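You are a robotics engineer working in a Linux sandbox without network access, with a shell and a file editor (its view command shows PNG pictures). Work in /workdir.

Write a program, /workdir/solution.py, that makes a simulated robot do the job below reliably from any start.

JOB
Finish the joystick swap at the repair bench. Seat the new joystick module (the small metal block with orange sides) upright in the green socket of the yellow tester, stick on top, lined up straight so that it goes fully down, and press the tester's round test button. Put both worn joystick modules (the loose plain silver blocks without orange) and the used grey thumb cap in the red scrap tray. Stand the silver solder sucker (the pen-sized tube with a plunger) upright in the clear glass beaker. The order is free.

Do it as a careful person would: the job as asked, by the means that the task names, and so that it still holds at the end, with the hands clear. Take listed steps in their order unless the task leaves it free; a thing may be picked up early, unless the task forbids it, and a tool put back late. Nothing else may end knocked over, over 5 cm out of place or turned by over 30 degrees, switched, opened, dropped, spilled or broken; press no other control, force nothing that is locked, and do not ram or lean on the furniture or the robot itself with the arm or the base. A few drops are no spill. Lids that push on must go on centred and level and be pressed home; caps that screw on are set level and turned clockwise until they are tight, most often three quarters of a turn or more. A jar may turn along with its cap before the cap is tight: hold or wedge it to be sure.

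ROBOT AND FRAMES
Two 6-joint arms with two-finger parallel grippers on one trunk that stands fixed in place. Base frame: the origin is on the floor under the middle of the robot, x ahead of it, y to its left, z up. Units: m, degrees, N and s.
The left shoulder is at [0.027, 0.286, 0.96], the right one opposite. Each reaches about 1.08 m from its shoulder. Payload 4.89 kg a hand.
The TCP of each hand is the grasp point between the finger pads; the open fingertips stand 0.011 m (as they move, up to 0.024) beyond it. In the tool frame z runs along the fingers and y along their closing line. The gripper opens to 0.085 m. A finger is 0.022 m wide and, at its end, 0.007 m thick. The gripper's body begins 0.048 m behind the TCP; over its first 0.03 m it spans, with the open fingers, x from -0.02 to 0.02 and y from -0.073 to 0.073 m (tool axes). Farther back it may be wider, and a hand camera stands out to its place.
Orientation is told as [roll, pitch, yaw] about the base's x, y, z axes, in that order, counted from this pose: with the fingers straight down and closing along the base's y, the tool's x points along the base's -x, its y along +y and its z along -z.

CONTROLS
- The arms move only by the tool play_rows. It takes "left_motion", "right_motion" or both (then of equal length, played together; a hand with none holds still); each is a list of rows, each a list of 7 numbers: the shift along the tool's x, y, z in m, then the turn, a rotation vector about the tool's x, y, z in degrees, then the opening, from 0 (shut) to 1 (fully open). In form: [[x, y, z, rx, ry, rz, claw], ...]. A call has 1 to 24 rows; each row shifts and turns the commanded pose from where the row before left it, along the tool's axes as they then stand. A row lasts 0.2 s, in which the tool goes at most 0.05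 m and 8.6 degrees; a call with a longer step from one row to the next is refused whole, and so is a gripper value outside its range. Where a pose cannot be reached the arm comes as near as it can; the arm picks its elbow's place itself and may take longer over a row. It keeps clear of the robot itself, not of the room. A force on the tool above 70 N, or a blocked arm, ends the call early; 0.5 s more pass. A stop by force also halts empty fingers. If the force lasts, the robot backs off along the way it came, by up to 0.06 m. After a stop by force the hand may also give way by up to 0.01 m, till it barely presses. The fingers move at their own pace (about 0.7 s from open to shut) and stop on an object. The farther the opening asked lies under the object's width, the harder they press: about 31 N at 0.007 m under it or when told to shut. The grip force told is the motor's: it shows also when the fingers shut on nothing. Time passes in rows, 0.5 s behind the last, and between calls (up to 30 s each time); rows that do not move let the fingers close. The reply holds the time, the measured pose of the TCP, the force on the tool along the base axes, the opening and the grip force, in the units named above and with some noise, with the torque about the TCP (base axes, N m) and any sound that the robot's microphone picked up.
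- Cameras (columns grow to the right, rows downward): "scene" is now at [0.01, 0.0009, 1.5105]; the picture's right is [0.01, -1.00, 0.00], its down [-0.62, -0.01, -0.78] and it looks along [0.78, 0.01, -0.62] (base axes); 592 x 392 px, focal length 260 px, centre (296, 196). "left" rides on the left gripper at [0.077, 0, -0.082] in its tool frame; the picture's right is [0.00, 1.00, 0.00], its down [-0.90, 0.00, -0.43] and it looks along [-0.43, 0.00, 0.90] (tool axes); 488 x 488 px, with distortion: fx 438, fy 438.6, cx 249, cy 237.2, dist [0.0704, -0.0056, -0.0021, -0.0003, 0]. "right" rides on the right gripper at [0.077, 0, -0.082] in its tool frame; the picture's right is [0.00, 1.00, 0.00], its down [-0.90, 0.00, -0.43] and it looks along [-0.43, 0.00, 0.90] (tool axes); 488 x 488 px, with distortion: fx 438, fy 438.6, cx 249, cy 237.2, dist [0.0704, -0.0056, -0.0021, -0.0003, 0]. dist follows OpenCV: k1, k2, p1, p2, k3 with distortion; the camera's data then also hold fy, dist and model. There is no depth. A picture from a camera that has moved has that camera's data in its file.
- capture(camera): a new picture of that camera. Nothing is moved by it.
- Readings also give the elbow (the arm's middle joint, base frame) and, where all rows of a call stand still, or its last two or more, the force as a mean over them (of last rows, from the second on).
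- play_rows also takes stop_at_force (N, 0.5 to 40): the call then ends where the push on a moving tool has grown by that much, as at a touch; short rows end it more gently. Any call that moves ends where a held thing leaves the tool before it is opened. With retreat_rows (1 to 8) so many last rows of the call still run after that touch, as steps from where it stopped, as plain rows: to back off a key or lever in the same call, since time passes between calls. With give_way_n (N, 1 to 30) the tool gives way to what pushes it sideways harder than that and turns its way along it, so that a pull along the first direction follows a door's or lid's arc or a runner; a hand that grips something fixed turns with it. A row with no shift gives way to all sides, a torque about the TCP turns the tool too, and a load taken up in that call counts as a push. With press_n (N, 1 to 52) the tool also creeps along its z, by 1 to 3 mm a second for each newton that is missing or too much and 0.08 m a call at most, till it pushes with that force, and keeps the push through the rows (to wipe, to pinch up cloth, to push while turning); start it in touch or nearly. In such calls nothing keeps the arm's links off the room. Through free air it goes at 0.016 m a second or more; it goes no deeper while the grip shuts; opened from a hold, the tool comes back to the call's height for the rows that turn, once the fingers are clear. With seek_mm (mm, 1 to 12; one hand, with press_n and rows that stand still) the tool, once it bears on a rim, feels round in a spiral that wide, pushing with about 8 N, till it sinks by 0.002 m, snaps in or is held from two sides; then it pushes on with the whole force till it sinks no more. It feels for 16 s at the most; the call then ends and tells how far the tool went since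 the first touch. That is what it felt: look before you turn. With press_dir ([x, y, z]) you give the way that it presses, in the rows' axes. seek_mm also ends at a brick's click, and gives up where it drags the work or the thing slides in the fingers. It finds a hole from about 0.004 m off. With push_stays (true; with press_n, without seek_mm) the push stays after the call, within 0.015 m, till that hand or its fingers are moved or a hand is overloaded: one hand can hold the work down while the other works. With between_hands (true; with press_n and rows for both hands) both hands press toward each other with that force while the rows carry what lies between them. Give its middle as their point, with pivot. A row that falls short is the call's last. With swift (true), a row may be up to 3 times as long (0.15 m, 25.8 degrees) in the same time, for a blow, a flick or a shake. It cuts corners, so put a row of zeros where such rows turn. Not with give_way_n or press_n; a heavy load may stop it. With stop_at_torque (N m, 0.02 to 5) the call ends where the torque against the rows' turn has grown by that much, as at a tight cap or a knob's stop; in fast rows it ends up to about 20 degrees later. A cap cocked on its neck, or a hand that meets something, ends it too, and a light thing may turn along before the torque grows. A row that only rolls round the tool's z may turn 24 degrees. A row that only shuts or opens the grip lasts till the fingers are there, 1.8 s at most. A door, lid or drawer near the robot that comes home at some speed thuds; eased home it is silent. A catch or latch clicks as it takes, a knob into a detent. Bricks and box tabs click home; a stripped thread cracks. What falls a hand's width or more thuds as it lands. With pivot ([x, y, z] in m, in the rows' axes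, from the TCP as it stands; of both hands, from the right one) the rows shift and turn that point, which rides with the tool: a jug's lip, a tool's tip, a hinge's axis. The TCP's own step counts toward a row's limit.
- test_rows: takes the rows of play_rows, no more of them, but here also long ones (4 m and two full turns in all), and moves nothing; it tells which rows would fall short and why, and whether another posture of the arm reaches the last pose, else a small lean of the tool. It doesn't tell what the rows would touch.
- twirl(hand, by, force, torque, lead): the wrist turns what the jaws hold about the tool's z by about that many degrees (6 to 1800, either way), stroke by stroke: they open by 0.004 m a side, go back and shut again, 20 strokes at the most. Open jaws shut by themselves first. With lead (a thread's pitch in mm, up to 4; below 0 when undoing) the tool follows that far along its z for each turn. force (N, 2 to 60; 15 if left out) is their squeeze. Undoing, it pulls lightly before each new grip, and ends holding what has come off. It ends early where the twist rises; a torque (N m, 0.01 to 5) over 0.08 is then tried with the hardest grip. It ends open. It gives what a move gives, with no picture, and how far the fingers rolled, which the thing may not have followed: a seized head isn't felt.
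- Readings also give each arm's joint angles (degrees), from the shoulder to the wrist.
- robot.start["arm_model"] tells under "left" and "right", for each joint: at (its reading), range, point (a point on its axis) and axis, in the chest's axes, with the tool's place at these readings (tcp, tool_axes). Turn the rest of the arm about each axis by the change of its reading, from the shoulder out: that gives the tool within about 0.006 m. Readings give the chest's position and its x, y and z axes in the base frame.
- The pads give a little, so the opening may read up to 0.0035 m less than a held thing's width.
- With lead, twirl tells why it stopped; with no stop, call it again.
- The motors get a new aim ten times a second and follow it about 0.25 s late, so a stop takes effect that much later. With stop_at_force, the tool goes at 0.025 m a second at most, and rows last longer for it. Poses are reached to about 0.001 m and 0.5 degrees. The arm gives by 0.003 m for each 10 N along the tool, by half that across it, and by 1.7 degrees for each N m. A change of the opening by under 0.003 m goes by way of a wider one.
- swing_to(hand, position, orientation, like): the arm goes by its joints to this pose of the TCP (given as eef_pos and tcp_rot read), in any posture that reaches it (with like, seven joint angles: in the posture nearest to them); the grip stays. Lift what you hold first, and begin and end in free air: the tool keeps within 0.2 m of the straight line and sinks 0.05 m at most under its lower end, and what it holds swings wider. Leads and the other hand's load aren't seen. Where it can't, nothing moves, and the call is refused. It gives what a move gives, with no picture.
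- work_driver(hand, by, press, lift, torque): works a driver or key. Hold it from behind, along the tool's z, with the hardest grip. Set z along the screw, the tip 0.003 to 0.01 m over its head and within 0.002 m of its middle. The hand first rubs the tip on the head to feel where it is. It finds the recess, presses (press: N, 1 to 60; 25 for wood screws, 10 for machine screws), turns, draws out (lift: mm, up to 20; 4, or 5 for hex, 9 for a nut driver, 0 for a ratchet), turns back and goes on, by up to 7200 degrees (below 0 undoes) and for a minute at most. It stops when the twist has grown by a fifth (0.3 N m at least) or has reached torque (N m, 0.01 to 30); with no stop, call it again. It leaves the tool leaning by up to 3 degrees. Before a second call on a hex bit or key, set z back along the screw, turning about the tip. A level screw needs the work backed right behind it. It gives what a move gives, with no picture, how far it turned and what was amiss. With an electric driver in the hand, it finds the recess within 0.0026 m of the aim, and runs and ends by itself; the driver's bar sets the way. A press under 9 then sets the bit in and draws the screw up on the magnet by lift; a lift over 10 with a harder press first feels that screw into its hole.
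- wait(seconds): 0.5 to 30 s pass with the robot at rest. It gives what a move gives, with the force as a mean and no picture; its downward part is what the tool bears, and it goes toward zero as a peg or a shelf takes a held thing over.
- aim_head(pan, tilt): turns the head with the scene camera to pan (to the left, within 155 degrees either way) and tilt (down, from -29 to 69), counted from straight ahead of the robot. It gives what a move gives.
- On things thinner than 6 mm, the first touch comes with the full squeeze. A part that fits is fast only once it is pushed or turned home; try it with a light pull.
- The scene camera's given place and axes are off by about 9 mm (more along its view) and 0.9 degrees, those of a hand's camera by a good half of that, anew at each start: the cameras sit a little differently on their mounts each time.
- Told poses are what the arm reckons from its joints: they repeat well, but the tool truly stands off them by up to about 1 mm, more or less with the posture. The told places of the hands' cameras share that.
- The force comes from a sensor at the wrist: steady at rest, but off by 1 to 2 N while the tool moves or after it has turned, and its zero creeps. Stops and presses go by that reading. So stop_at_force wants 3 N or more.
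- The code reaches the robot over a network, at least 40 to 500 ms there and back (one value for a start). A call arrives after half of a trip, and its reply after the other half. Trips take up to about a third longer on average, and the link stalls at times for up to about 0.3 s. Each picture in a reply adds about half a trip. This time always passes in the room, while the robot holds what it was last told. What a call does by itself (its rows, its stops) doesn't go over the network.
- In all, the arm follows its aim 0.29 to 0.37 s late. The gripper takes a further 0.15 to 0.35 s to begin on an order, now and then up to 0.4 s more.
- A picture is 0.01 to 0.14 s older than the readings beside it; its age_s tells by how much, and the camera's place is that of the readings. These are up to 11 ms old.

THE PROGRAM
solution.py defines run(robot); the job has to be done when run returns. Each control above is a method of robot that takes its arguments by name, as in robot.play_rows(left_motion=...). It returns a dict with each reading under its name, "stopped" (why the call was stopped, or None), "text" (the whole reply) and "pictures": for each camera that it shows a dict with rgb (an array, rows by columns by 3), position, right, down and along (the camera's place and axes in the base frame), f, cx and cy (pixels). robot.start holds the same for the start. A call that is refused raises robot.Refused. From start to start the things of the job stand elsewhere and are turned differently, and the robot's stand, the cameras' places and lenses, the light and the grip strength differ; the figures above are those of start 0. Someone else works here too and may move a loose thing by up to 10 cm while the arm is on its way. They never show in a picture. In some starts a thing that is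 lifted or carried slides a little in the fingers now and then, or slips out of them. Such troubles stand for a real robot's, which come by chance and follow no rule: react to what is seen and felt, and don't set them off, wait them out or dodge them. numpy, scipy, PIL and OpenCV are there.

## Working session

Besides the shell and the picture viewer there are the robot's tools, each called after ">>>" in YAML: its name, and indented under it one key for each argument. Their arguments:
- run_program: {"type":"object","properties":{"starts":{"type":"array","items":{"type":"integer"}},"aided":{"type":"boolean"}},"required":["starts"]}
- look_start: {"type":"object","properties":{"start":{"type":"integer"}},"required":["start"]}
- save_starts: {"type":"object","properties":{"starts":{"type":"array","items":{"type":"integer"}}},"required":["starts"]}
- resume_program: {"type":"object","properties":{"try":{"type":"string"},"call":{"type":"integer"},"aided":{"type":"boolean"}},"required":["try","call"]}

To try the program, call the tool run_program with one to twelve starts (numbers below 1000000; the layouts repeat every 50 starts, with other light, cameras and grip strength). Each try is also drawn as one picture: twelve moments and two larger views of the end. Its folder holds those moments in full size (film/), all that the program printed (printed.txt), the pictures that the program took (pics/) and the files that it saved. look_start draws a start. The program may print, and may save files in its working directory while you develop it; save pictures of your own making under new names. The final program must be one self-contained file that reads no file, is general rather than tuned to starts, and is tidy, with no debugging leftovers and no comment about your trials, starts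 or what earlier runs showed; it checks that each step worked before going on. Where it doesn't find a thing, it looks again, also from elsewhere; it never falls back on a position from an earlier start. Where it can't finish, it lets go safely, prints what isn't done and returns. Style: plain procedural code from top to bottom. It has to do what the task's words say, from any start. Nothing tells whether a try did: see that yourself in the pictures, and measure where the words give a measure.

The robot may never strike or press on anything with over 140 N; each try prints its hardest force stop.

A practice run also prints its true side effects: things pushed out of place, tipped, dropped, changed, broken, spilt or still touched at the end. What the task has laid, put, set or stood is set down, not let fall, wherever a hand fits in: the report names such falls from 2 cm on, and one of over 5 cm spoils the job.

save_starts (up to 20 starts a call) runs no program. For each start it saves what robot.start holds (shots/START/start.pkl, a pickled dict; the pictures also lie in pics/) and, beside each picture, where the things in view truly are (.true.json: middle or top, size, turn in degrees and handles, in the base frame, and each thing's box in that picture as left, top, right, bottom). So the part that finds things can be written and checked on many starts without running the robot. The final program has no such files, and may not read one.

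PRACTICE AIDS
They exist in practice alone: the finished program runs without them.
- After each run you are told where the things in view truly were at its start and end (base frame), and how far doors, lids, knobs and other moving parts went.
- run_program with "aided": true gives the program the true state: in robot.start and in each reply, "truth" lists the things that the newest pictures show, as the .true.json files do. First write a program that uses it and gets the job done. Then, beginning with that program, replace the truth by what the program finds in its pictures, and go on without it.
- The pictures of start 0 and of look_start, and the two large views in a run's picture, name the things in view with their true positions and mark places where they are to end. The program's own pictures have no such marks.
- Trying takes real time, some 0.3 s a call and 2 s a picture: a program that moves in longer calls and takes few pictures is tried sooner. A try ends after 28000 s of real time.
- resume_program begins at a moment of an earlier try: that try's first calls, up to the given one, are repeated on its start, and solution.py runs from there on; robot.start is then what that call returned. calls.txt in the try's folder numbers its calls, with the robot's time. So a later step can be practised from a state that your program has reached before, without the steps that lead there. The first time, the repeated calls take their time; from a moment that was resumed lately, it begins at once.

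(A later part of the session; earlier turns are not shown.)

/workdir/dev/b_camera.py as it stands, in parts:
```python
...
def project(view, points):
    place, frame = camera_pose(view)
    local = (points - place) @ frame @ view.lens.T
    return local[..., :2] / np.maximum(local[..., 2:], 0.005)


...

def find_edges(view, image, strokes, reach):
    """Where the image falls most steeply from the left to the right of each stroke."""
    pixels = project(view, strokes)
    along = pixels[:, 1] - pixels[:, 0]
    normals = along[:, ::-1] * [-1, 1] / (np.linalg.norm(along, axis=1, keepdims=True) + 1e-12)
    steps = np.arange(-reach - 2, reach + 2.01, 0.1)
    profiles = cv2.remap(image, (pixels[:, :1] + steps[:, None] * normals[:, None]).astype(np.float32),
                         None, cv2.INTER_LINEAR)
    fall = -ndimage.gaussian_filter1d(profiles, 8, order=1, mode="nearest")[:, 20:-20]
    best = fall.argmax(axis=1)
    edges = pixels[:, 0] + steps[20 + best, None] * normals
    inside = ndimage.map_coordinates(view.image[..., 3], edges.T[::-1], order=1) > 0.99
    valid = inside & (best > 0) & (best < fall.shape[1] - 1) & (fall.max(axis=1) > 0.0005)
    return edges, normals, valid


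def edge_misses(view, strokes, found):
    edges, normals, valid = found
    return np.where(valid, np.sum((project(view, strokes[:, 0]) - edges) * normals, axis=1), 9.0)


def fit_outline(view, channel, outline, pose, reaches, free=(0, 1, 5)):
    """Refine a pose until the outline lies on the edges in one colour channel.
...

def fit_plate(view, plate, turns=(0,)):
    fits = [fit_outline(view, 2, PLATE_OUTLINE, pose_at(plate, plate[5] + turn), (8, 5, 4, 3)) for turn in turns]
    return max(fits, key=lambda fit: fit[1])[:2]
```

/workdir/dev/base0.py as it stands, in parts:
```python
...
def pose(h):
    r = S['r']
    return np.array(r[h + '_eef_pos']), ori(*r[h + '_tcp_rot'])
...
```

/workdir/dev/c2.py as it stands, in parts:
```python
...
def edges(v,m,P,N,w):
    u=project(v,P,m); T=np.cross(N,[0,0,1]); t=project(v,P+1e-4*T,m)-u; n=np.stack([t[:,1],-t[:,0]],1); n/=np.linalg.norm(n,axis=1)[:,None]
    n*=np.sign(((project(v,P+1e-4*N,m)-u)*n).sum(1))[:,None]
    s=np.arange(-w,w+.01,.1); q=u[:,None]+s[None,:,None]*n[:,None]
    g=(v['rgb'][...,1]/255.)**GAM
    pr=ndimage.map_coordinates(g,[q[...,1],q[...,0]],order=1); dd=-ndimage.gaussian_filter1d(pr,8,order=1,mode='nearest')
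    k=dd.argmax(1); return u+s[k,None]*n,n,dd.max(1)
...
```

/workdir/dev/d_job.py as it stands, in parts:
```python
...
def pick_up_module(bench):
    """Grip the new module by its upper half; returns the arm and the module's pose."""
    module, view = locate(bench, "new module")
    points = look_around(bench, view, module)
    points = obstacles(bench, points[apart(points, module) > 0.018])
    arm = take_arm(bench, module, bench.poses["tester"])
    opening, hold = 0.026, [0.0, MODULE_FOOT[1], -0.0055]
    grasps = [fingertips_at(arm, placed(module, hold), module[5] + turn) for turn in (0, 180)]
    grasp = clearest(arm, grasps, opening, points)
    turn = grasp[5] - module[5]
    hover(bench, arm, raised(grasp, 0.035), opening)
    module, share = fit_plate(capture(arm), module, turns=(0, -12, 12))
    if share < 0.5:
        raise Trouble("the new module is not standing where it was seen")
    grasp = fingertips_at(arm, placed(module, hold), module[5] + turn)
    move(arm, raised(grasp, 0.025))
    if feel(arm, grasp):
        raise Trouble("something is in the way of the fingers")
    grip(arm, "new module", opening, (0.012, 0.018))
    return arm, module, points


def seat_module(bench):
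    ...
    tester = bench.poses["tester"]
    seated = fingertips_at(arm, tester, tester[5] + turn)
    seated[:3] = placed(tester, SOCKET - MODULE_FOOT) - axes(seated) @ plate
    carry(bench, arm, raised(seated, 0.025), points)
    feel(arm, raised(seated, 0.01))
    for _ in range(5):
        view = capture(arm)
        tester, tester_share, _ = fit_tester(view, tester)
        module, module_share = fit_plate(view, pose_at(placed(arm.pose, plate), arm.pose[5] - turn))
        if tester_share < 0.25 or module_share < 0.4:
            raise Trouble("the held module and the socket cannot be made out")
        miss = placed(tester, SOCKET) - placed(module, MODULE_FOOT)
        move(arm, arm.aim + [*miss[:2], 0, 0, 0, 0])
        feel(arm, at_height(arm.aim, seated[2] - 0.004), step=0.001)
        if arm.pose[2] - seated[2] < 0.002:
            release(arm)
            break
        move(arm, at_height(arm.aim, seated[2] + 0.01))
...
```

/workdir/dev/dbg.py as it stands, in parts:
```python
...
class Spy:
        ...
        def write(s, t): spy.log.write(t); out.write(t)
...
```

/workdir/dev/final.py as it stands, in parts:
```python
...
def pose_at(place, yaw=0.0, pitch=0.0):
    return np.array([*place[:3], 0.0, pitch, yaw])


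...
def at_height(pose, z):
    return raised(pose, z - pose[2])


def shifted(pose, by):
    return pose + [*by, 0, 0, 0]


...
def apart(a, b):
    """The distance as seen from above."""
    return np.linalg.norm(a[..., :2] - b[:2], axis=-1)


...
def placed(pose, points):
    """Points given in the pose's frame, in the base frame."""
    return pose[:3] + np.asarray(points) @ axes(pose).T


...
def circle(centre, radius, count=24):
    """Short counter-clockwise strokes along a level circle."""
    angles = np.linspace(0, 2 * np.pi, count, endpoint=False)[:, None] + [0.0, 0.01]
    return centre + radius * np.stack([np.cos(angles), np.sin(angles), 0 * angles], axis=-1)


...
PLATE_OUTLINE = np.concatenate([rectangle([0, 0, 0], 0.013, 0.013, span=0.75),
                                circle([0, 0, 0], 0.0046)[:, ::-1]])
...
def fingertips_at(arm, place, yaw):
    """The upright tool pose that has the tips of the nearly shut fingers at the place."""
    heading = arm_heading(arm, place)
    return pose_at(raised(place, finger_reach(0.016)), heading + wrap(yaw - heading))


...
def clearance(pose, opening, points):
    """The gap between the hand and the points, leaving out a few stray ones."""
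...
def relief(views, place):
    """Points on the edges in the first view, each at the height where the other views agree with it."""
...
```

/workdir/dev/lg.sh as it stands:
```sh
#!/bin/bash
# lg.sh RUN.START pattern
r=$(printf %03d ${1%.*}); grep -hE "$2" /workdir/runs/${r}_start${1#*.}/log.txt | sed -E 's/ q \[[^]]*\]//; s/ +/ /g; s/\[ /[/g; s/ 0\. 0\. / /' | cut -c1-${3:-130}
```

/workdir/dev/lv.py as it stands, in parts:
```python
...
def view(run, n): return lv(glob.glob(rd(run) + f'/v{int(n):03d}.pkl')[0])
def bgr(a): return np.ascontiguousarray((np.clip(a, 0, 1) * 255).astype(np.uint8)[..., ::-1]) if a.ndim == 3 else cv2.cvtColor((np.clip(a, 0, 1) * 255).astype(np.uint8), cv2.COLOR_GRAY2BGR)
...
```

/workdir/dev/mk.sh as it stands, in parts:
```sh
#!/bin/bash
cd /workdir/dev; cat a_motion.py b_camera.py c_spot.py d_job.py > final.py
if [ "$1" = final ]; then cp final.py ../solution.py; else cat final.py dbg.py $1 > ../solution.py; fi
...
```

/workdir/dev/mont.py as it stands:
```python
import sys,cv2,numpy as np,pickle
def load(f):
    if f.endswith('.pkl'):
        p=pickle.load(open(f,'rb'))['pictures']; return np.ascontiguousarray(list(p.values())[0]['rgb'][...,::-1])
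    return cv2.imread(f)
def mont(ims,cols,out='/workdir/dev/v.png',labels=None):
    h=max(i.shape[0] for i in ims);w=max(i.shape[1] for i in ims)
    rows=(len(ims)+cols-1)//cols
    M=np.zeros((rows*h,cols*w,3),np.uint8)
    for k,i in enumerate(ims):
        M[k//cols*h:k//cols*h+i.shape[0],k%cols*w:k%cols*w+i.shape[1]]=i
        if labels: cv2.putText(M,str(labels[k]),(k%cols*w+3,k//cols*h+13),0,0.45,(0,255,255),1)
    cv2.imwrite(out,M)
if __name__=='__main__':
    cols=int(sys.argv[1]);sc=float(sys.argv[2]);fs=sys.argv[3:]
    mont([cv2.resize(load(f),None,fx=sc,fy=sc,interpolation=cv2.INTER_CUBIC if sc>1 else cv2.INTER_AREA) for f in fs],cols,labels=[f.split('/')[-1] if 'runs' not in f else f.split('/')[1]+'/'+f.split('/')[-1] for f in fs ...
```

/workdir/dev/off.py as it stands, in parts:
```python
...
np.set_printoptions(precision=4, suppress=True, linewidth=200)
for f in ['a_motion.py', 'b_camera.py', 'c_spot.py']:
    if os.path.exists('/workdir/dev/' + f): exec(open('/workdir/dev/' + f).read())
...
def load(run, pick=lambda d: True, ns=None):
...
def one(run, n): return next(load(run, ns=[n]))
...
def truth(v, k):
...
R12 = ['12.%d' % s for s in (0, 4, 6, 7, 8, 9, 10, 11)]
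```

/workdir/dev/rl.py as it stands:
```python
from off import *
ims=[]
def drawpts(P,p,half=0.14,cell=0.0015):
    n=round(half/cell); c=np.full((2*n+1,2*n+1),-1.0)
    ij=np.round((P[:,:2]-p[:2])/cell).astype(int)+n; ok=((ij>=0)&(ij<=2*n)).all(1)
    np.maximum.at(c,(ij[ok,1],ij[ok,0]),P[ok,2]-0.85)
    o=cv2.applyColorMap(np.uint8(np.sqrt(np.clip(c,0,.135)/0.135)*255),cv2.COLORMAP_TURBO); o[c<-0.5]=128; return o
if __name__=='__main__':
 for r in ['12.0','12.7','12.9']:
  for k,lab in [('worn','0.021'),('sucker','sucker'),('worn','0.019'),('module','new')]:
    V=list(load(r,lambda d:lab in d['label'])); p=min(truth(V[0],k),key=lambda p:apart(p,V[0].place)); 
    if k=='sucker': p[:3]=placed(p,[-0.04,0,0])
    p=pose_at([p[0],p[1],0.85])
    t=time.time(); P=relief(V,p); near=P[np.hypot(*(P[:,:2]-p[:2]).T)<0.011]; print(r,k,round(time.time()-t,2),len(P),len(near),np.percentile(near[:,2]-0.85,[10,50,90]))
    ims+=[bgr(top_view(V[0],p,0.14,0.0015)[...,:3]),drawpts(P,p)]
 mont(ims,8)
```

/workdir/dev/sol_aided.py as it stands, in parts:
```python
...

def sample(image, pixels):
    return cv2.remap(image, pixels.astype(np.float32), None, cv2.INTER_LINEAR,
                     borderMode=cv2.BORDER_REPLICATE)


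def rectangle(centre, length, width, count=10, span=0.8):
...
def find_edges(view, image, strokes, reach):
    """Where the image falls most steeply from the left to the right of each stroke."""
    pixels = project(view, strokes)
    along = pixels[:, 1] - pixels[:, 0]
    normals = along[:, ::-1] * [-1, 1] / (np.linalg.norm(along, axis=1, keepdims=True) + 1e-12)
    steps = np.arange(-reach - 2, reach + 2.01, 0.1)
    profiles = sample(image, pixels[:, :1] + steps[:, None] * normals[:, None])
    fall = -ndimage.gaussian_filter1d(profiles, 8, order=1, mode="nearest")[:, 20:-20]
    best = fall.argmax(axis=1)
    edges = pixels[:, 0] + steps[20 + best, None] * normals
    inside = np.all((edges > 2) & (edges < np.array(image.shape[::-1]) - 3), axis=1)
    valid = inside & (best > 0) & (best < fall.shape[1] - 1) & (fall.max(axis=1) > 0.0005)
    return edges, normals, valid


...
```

View /workdir/dev/v.png

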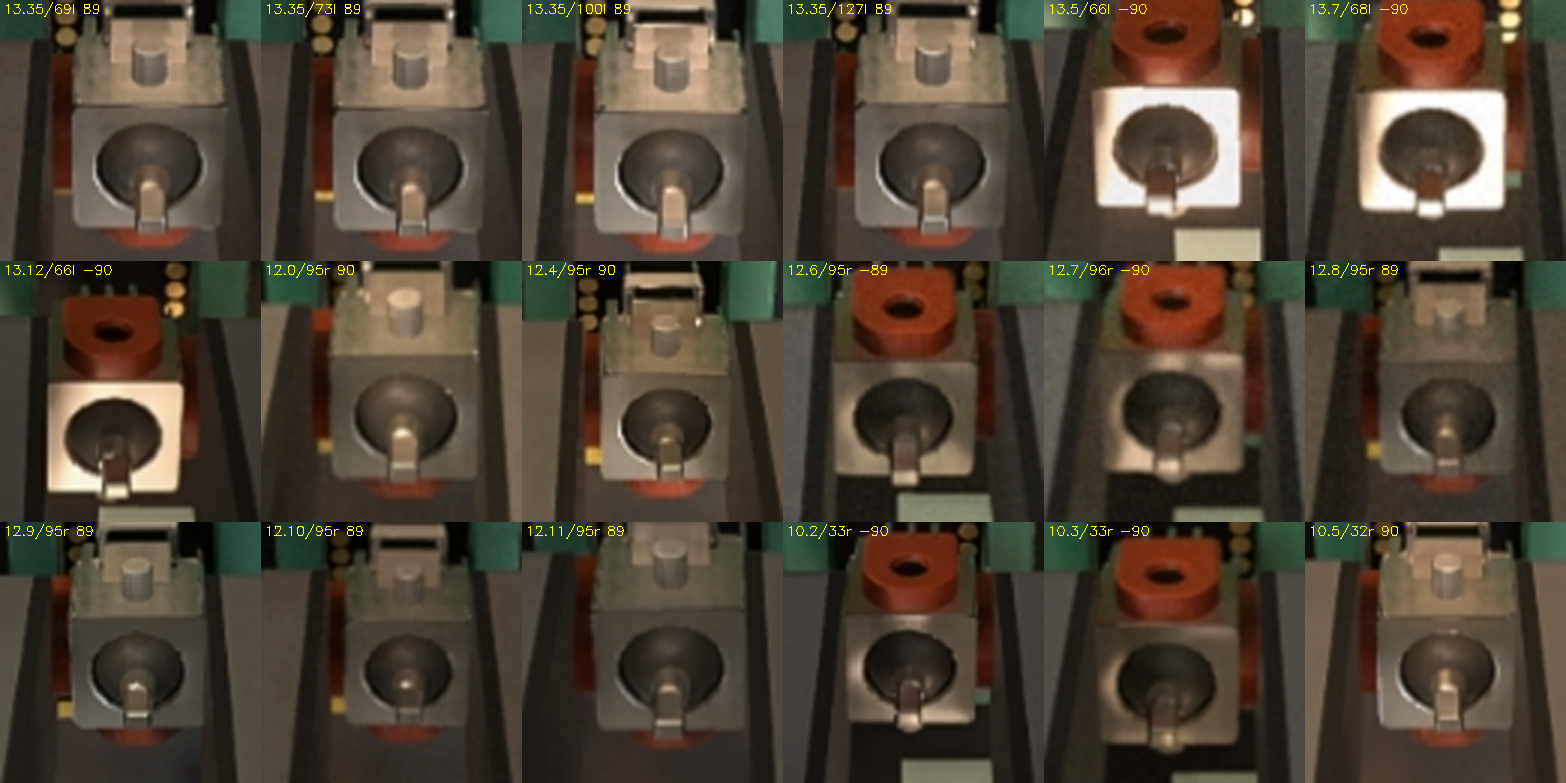

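```bash
cd /workdir/dev && python3 - <<'E'
s=open('b_camera.py').read()
s=s.replace("inside = ndimage.map_coordinates(view.image[..., 3], edges.T[::-1], order=1) > 0.99","inside = np.all((edges > 15) & (edges < np.array(image.shape[::-1]) - 15), axis=1)")
open('b_camera.py','w').write(s)
E
cat > pl.py <<'E'
from off import *
import re
ims=[];L=[]
V=[one('13.35',n) for n in (69,73,100,127)]
for r in ['13.5','13.7','13.12']+R12+['10.2','10.3','10.5']:
    V.append(next(load(r,lambda d:any('seat' in s for s in d['stack']) and d['width']<0.02)))
def overlay(v,p,k=3):
    c=project(v,p[:3]).astype(int); o=c-[43,50]
    im=cv2.resize(bgr(v.image[o[1]:o[1]+87,o[0]:o[0]+87,:3]*1.3),None,fx=k,fy=k,interpolation=cv2.INTER_CUBIC)
    f=find_edges(v,v.image[...,2]**2.2,placed(p,PLATE_OUTLINE),3); m=edge_misses(v,placed(p,PLATE_OUTLINE),f)
    for q,e in zip(project(v,placed(p,PLATE_OUTLINE[:,0])),m): cv2.circle(im,tuple((((q-o+0.5)*k-0.5)*16).astype(int).tolist()),16,(0,255,0) if abs(e)<1 else (0,0,255),-1,cv2.LINE_AA,4)
    return im
if __name__=='__main__':
  for v in V:
    R=[fit_plate(v,pose_at(placed(v.arm.pose,[dx,dy,-0.0187]),-90)) for dx,dy in [(0,0),(0.0015,0.0015),(-0.0015,0.0015),(0.0015,-0.0015),(-0.0015,-0.0015)]]
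    p,sh=max(R,key=lambda r:r[1]); print(v.tag,round(sh,2),round(p[5],1),[round(float(apart(r[0],p)*1000),2) for r in R],[round(float(r[1]),2) for r in R])
    ims.append(overlay(v,p)); L.append(v.tag)
  mont(ims,6,labels=L)
E
python3 pl.py
```

```text
13.35/69 0.73 -90.5 [2.16, 0.0, 2.18, 1.43, 3.4] [0.41, 0.73, 0.42, 0.33, 0.38]
13.35/73 0.72 -90.5 [2.16, 0.0, 2.36, 1.33, 3.37] [0.39, 0.72, 0.44, 0.3, 0.33]
13.35/100 0.7 -90.4 [2.05, 0.0, 2.46, 2.51, 3.25] [0.41, 0.7, 0.42, 0.33, 0.36]
13.35/127 0.77 -90.7 [2.45, 0.0, 2.43, 1.96, 3.4] [0.5, 0.77, 0.5, 0.27, 0.33]
13.5/66 0.83 -89.4 [0.0, 0.0, 0.0, 0.0, 0.01] [0.81, 0.81, 0.83, 0.81, 0.81]
13.7/68 0.84 -90.2 [0.0, 0.0, 0.01, 0.0, 0.0] [0.83, 0.84, 0.83, 0.83, 0.83]
13.12/66 0.94 -89.4 [0.01, 0.01, 0.09, 0.02, 0.0] [0.92, 0.92, 0.78, 0.92, 0.94]
12.0/95 0.78 -91.0 [0.0, 0.0, 2.2, 0.0, 2.2] [0.78, 0.78, 0.41, 0.78, 0.42]
12.4/95 0.77 -90.1 [0.0, 0.01, 1.94, 0.0, 0.01] [0.77, 0.77, 0.44, 0.77, 0.77]
12.6/95 0.91 -90.1 [0.0, 0.0, 0.0, 0.0, 0.0] [0.91, 0.91, 0.91, 0.91, 0.91]
12.7/96 0.81 -91.0 [0.0, 0.01, 0.01, 0.0, 0.0] [0.8, 0.8, 0.8, 0.81, 0.8]
12.8/95 0.77 -91.8 [0.0, 0.0, 0.01, 0.01, 2.14] [0.77, 0.77, 0.77, 0.77, 0.42]
12.9/95 0.73 -90.8 [0.01, 0.0, 0.02, 0.01, 0.0] [0.72, 0.73, 0.73, 0.73, 0.72]
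12.10/95 0.75 -93.7 [0.01, 0.01, 0.01, 5.2, 0.0] [0.73, 0.73, 0.73, 0.17, 0.75]
12.11/95 0.8 -90.9 [0.0, 0.0, 0.01, 0.01, 0.0] [0.8, 0.8, 0.8, 0.8, 0.8]
10.2/33 0.81 -89.6 [0.0, 0.01, 0.0, 0.0, 0.0] [0.81, 0.81, 0.81, 0.81, 0.81]
10.3/33 0.69 -90.7 [0.0, 0.0, 0.02, 0.01, 0.01] [0.69, 0.69, 0.69, 0.69, 0.67]
10.5/32 0.72 -90.7 [0.0, 0.0, 0.01, 0.02, 2.19] [0.72, 0.72, 0.72, 0.72, 0.45]
```

View /workdir/dev/v.png

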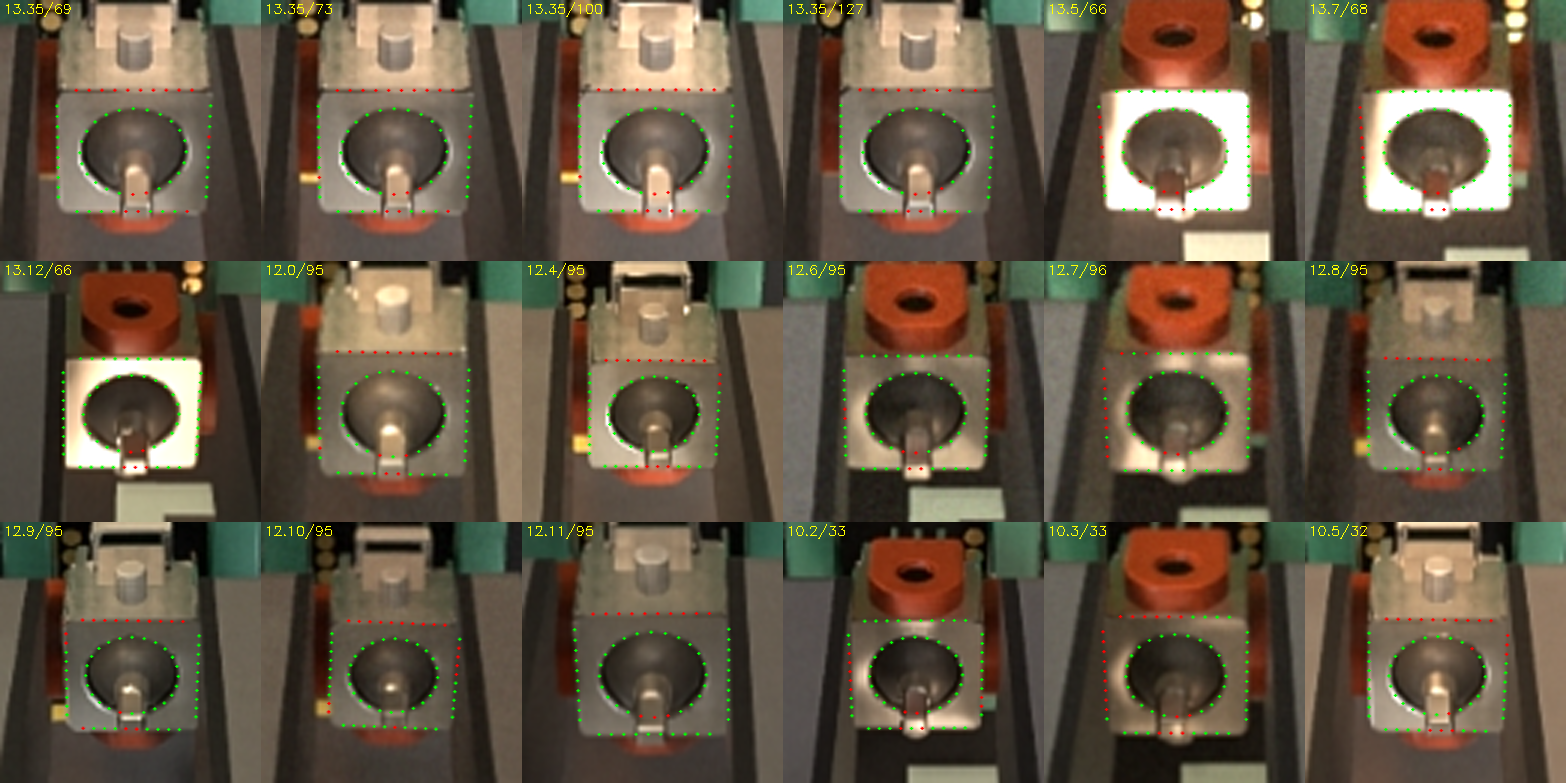

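```bash
cd /workdir/dev && python3 - <<'E'
s=open('b_camera.py').read()
i=s.index('def fit_plate'); s=s[:i]+'''def fit_plate(view, plate, free=(0, 1, 5)):
    """Find a module's top plate within 6 mm of the pose; returns its pose and the share that fits."""
    steps = np.arange(-0.006, 0.0061, 0.00025)
    shifts = np.array([[x, y, 0] for x in steps for y in steps])
    strokes = placed(plate, PLATE_OUTLINE)
    inward = np.cross([0, 0, 1], strokes[:, 1] - strokes[:, 0])
    inward *= 0.0004 / np.linalg.norm(inward, axis=1, keepdims=True)
    blue = np.log(cv2.GaussianBlur(view.image[..., 2], None, 0.6) + 0.03)
    inner, outer = (sample(blue, project(view, shifts[:, None] + strokes[:, 0] + side)) for side in (inward, -inward))
    shift = shifts[np.clip(inner - outer, 0, 0.2).sum(axis=1).argmax()]
    return fit_outline(view, 2, PLATE_OUTLINE, shifted(plate, shift), (3, 3), free)[:2]


'''
s=s.replace('''    profiles = cv2.remap(image, (pixels[:, :1] + steps[:, None] * normals[:, None]).astype(np.float32),
                         None, cv2.INTER_LINEAR)''','''    profiles = sample(image, pixels[:, :1] + steps[:, None] * normals[:, None])''')
s=s.replace('def find_edges','''def sample(image, pixels):
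    return cv2.remap(image, pixels.astype(np.float32), None, cv2.INTER_LINEAR)


def find_edges''')
open('b_camera.py','w').write(s)
s=open('d_job.py').read()
s=s.replace(", module, turns=(0, -12, 12))",", module)").replace("arm.pose[5] - turn))\n","arm.pose[5] - turn), free=(0, 1))\n").replace("module_share < 0.4","module_share < 0.5")
open('d_job.py','w').write(s)
E
python3 pl.py | awk '{printf "%s %s %s %s %s %s %s | ", $1,$2,$4,$5,$6,$7,$8}'; echo; for s in 5 7 12; do ./lg.sh 13.$s "^> clearest -> . *0.[89]"; done; python3 - <<'E'
from off import *
from rl import drawpts
ims=[]
for r in ['13.5','13.7','13.12','13.35']:
    V=list(load(r,lambda d:'scrap' in d['stack'] and d['tool'][0]>0.7))[-4:]; p=max(truth(V[0],'worn'),key=lambda p:p[0]); p[2]=0.85
    P=relief(V,pose_at(p)); P=P[apart(P,p)>0.018]; im=drawpts(P,p,0.0585,0.0006); im=cv2.resize(im,(390,390),interpolation=cv2.INTER_NEAREST)
    g=pose_at(p,64)
    for h in (0.0235,0.029): cv2.polylines(im,[np.int32((placed(g,[[-.011,-h,0],[.011,-h,0],[.011,h,0],[-.011,h,0]])[:,:2]-p[:2])/0.0003+195)],True,(0,0,0))
    ims.append(im)
    W=list(load(r,lambda d:'stand_sucker' in d['stack']))[-4:]
    ims+=[cv2.resize(bgr(v.image[...,:3]),(390,390),interpolation=cv2.INTER_AREA) for v in W[1:]]
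mont(ims,4)
E
```

```text
13.35/69 0.75 [0.0, 0.0, 0.01, 0.0, 0.01] | 13.35/73 0.72 [0.0, 0.01, 0.0, 0.0, 0.0] | 13.35/100 0.7 [0.0, 0.01, 0.01, 0.01, 0.01] | 13.35/127 0.77 [0.0, 0.0, 0.0, 0.0, 0.0] | 13.5/66 0.81 [0.0, 0.0, 0.0, 0.0, 0.0] | 13.7/68 0.84 [0.0, 0.01, 0.01, 0.01, 0.01] | 13.12/66 0.92 [0.0, 0.01, 0.0, 0.0, 0.01] | 12.0/95 0.78 [0.0, 0.0, 0.0, 0.0, 0.0] | 12.4/95 0.78 [0.0, 0.0, 0.0, 0.0, 0.01] | 12.6/95 0.89 [0.0, 0.0, 0.0, 0.0, 0.0] | 12.7/96 0.81 [0.0, 0.01, 0.01, 0.0, 0.0] | 12.8/95 0.77 [0.01, 0.0, 0.01, 0.01, 0.01] | 12.9/95 0.73 [0.0, 0.02, 0.01, 0.02, 0.0] | 12.10/95 0.73 [0.0, 0.0, 0.0, 0.0, 0.0] | 12.11/95 0.8 [0.0, 0.0, 0.01, 0.0, 0.0] | 10.2/33 0.83 [0.01, 0.0, 0.01, 0.01, 0.01] | 10.3/33 0.69 [0.0, 0.0, 0.01, 0.01, 0.0] | 10.5/32 0.72 [0.01, 0.02, 0.03, 0.0, 0.02] | 
> clearest -> [0.8109 -0.15 0.8875 65.6536] 0.001416
> clearest -> [0.8122 -0.0991 0.8888 64.1108] 0.0002737
> clearest -> [0.912 -0.1501 0.8887 65.8282] 0.0008285Traceback (most recent call last):
  File "<stdin>", line 5, in <module>
ValueError: max() iterable argument is empty
```

View /workdir/dev/v.png

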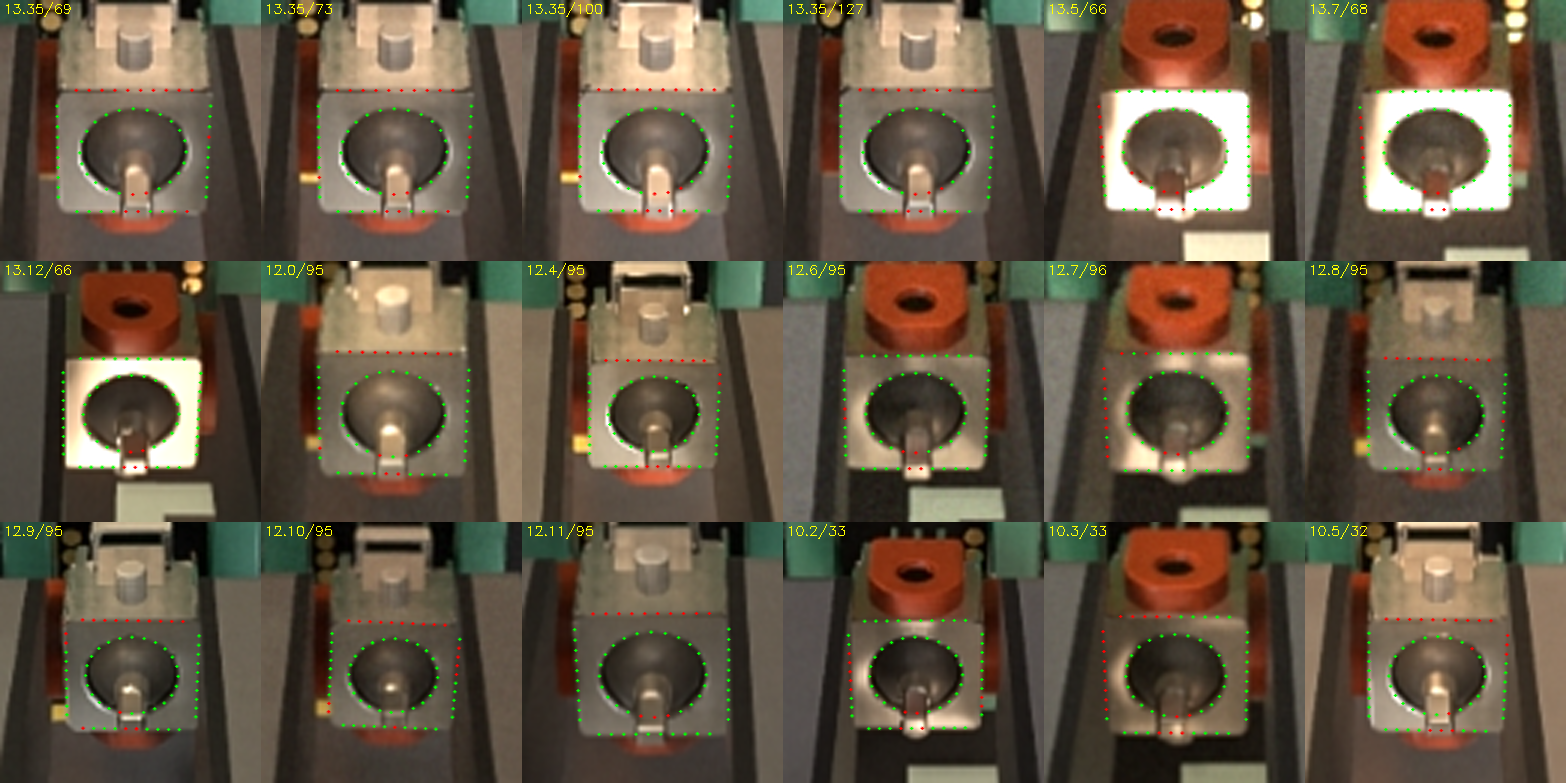

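```bash
cd /workdir/dev && python3 - <<'E'
from off import *
from rl import drawpts
ims=[]
for r,p in [('13.5',[.811,-.15]),('13.7',[.812,-.099]),('13.35',[.812,-.1])]:
    p=pose_at([*p,0.85]); V=[v for v in load(r,lambda d:'scrap' in d['stack']) if apart(v.place,p)<0.06][-4:]
    P=relief(V,p); P=P[apart(P,p)>0.018]; im=drawpts(P,p,0.0585,0.0006); im=cv2.resize(im,(390,390),interpolation=cv2.INTER_NEAREST)
    print([(y,round(clearance(fingertips_at(V[0].arm,at_height(p,0.865),y),0.032,P[::3])*1000,1)) for y in (66,156,246,336)])
    g=pose_at(p,64)
    for h in (0.0235,0.029): cv2.polylines(im,[np.int32((placed(g,[[-.011,-h,0],[.011,-h,0],[.011,h,0],[-.011,h,0]])[:,:2]-p[:2])/0.0003+195)],True,(0,0,0))
    ims.append(im)
    W=list(load(r,lambda d:'stand_sucker' in d['stack']))[-4:]
    ims+=[cv2.resize(bgr(v.image[...,:3]),(390,390),interpolation=cv2.INTER_AREA) for v in W[1:]]
mont(ims,4); print('ok')
E
```

```text
[(66, np.float64(0.9)), (156, np.float64(-16.3)), (246, np.float64(0.9)), (336, np.float64(-16.3))]
[(66, np.float64(-1.2)), (156, np.float64(-16.7)), (246, np.float64(-1.2)), (336, np.float64(-16.7))]
[(66, np.float64(-16.6)), (156, np.float64(-16.0)), (246, np.float64(-16.6)), (336, np.float64(-16.0))]
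ok
```

```bash
cd /workdir/dev; ls; cat mk.sh; wc -l *.py; cat a_motion.py
```

```text
a_motion.py
b_camera.py
base0.py
c1.py
c2.py
c3.py
c_spot.py
d_job.py
dbg.py
e1.py
e2.py
e3.py
e4.py
ev.py
final.py
lg.sh
lv.py
m0left.npy
mk.sh
mont.py
off.py
p1.py
pl.py
rl.py
show.sh
sol_aided.py
tab.py
tab.txt
tab2.py
v.png
v1.png
vis0.py
#!/bin/bash
cd /workdir/dev; cat a_motion.py b_camera.py c_spot.py d_job.py > final.py
if [ "$1" = final ]; then cp final.py ../solution.py; else cat final.py dbg.py $1 > ../solution.py; fi
python3 -m pyflakes final.py 2>/dev/null; python3 -c "import ast;ast.parse(open('/workdir/solution.py').read())"; wc -l final.py
   230 a_motion.py
   120 b_camera.py
    41 base0.py
     4 c1.py
    47 c2.py
    27 c3.py
   204 c_spot.py
   386 d_job.py
    61 dbg.py
    45 e1.py
   129 e2.py
    12 e3.py
   148 e4.py
    29 ev.py
   929 final.py
    16 lv.py
    16 mont.py
    39 off.py
   273 p1.py
    18 pl.py
    16 rl.py
   442 sol_aided.py
    10 tab.py
    14 tab2.py
    22 vis0.py
  3278 total
"""Finish the joystick swap: seat and test the new module, scrap the old parts, put the sucker away."""

from types import SimpleNamespace

import cv2
import numpy as np
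from scipy import ndimage
from scipy.optimize import least_squares
from scipy.spatial.transform import Rotation

# The hand, in m and degrees.
FULL_OPENING = 0.085
CAMERA_PLACE = np.array([0.077, 0.0, -0.082])
CAMERA_TILT = 25.6

# The things. The tester's frame lies on its panel, a module's on its top plate with x toward
# the click switch, and the sucker's in the middle of its body with x toward the nozzle.
USUAL_BENCH_HEIGHT = 0.85
PANEL_HEIGHT = 0.0283
TESTER_SIZE = (0.13, 0.09)
SOCKET = np.array([-0.038, 0.0, 0.0])
BUTTON = np.array([0.022, -0.022, 0.003])
PLATE_HEIGHT = 0.014
MODULE_FOOT = np.array([0.0012, 0.0012, -PLATE_HEIGHT])
TRAY_SIZE = (0.104, 0.096)
TRAY_HEIGHT = 0.034
CAP_HEIGHT = 0.019
BEAKER_HEIGHT = 0.095
SUCKER_TIP = np.array([0.0755, 0.0, 0.0])
SUCKER_COLLAR = np.array([-0.07, 0.0, 0.0])


class Trouble(Exception):
    """A step did not go as planned."""


# ---------------------------------------------------------------- geometry
# A pose is [x, y, z, roll, pitch, yaw] in the base frame, in m and degrees.

def pose_at(place, yaw=0.0, pitch=0.0):
    return np.array([*place[:3], 0.0, pitch, yaw])


def raised(pose, by):
    return pose + np.eye(len(pose))[2] * by


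def at_height(pose, z):
    return raised(pose, z - pose[2])


def shifted(pose, by):
    return pose + [*by, 0, 0, 0]


def wrap(angle):
    return (angle + 180) % 360 - 180


def bearing(vector):
    return np.degrees(np.arctan2(vector[1], vector[0]))


def apart(a, b):
    """The distance as seen from above."""
    return np.linalg.norm(a[..., :2] - b[:2], axis=-1)


def axes(pose):
    return Rotation.from_euler("xyz", pose[3:], degrees=True).as_matrix()


def tool_axes(pose):
    return axes(pose) * [-1.0, 1.0, -1.0]


def placed(pose, points):
    """Points given in the pose's frame, in the base frame."""
    return pose[:3] + np.asarray(points) @ axes(pose).T


def relative(pose, points):
    """Points given in the base frame, in the pose's frame."""
    return (points[..., :3] - pose[:3]) @ axes(pose)


def lies_over(place, pose, size):
    return np.all(np.abs(relative(pose, place)[:2]) < np.array(size) / 2)


def rectangle(centre, length, width, count=10, span=0.8):
    """Short counter-clockwise strokes, as pairs of points, along a level rectangle."""
    corners = centre + np.array([[1, -1, 0], [1, 1, 0], [-1, 1, 0], [-1, -1, 0]]) * [length, width, 0] / 2
    shares = np.linspace(0.5 - span / 2, 0.5 + span / 2, count)[:, None, None] + [[0.0], [0.01]]
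    return np.concatenate([a + shares * (b - a) for a, b in zip(corners, np.roll(corners, -1, axis=0))])


def circle(centre, radius, count=24):
    """Short counter-clockwise strokes along a level circle."""
    angles = np.linspace(0, 2 * np.pi, count, endpoint=False)[:, None] + [0.0, 0.01]
    return centre + radius * np.stack([np.cos(angles), np.sin(angles), 0 * angles], axis=-1)


TESTER_OUTLINE = np.concatenate([rectangle([0, 0, 0], 0.12, 0.08)[:, ::-1],
                                 rectangle([0.022, 0.01, 0.0004], 0.06, 0.022)])
PLATE_OUTLINE = np.concatenate([rectangle([0, 0, 0], 0.013, 0.013, span=0.75),
                                circle([0, 0, 0], 0.0046)[:, ::-1]])


# ---------------------------------------------------------------- motion

def make_arm(robot, side):
    start = robot.start
    arm = SimpleNamespace(
        robot=robot, side=side, opening=FULL_OPENING, mount=np.zeros(6), load=None,
        base=np.add(start["chest position"], start["arm_model"][side]["point"][0]),
        aim=np.append(start[side + "_eef_pos"], start[side + "_tcp_rot"]))
    take_readings(arm, start)
    return arm


def take_readings(arm, reply):
    """Note the readings, and keep the reckoned aim within the arm's accuracy of them."""
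    arm.pose = np.append(reply[arm.side + "_eef_pos"], reply[arm.side + "_tcp_rot"])
    arm.pose[5] = arm.aim[5] + wrap(arm.pose[5] - arm.aim[5])
    slack = np.array([0.0008] * 3 + [0.5] * 3)
    slack[[3, 5]] /= np.cos(np.radians(arm.pose[4]))
    arm.aim = arm.pose + np.clip(arm.aim - arm.pose, -slack, slack)
    arm.width = reply[arm.side + "_gripper_width"]
    arm.text = reply["text"]


def rows_through(arm, poses, step, turn=8.0):
    rows, last = [], arm.aim
    for goal in poses:
        change = goal - last
        count = max(1, np.linalg.norm(change[:3]) / step, np.abs(change[3:]).sum() / turn)
        for pose in np.linspace(last, goal, int(np.ceil(count)) + 1)[1:]:
            to_tool = tool_axes(last).T
            twist = Rotation.from_matrix(to_tool @ tool_axes(pose)).as_rotvec(degrees=True)
            rows.append(np.r_[to_tool @ (pose - last)[:3], twist, arm.opening / FULL_OPENING].tolist())
            last = pose
    return rows


def reachable(arm, *poses):
    reply = arm.robot.test_rows(**{arm.side + "_motion": rows_through(arm, poses, 0.2, 45.0)})
    return "short" not in reply["text"]


def play(arm, poses, step, **options):
    """Go through the poses in straight lines; returns why the arm stopped early, or None."""
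    rows = rows_through(arm, poses, step)
    for done in range(0, len(rows), 24):
        reply = arm.robot.play_rows(**{arm.side + "_motion": rows[done:done + 24]}, **options)
        if reply["stopped"]:
            break
    arm.aim = poses[-1].copy()
    take_readings(arm, reply)
    if arm.load and arm.width < 0.002:
        raise Trouble(f"the {arm.load.name} left the fingers")
    return reply["stopped"]


def move(arm, *poses, step=0.04):
    for pose in poses:
        for _ in range(2):
            stopped = play(arm, [pose], step)
            if stopped:
                raise Trouble(stopped)
            if np.linalg.norm((arm.pose - pose)[:3]) < 0.003:
                break


def feel(arm, pose, force=4.0, step=0.002):
    """Go slowly toward the pose; tells whether something was touched on the way."""
    return play(arm, [pose], step, stop_at_force=force) is not None


def set_grip(arm, opening):
    arm.opening = opening
    play(arm, [arm.aim] * 2, 1.0)


def finger_reach(opening):
    """How far the fingertips stand beyond the TCP."""
    return np.interp(opening, [0.0, 0.015, 0.025, 0.038, 0.051, 0.085],
                     [0.0237, 0.024, 0.0237, 0.0225, 0.0207, 0.0107])


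def arm_heading(arm, place):
    """The tool's yaw at which the last joint is in the middle of its range."""
    offset = np.degrees(np.arcsin(0.134 / max(apart(place, arm.base), 0.2)))
    return bearing(place[:2] - arm.base[:2]) + np.sign(arm.base[1]) * offset


def fingertips_at(arm, place, yaw):
    """The upright tool pose that has the tips of the nearly shut fingers at the place."""
    heading = arm_heading(arm, place)
    return pose_at(raised(place, finger_reach(0.016)), heading + wrap(yaw - heading))


def aloft(arm, pose, z):
    """The pose at another height, drawn in as far as the arm's reach there demands."""
    reach = np.interp(z - arm.base[2], [-0.09, 0.0, 0.15, 0.3], [0.915, 0.895, 0.83, 0.7])
    inward = max(0, 1 - reach / apart(pose, arm.base)) * (arm.base - pose[:3])
    return at_height(shifted(pose, inward), z)


def clearance(pose, opening, points):
    """The gap between the hand and the points, leaving out a few stray ones."""
    half = opening / 2
    back, front, side, above_tips = np.array([
        [-0.011, 0.011, half + 0.0075, 0.0], [-0.011, 0.011, half + 0.013, 0.008],
        [-0.014, 0.014, half + 0.028, 0.035], [-0.02, 0.02, half + 0.042, 0.048],
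        [-0.02, 0.02, 0.071, 0.068], [-0.06, 0.102, 0.025, 0.098], [-0.045, 0.045, 0.045, 0.115]]).T
    x, y, z = ((points - pose[:3]) @ tool_axes(pose)).T[:, :, None]
    gaps = np.max([back - x, x - front, np.abs(y) - side, above_tips + z - finger_reach(opening)], axis=0)
    return np.sort(gaps.min(axis=1))[3]


def clearest(arm, poses, opening, points, enough=0.012):
    """The pose with most room for the hand; where there is enough, the one easiest on the wrist."""
    def merit(pose):
        twist = abs(pose[5] - arm_heading(arm, pose))
        return min(clearance(pose, opening, points), enough) - 1e-5 * twist - (twist > 170)

    return max(poses, key=merit)
```

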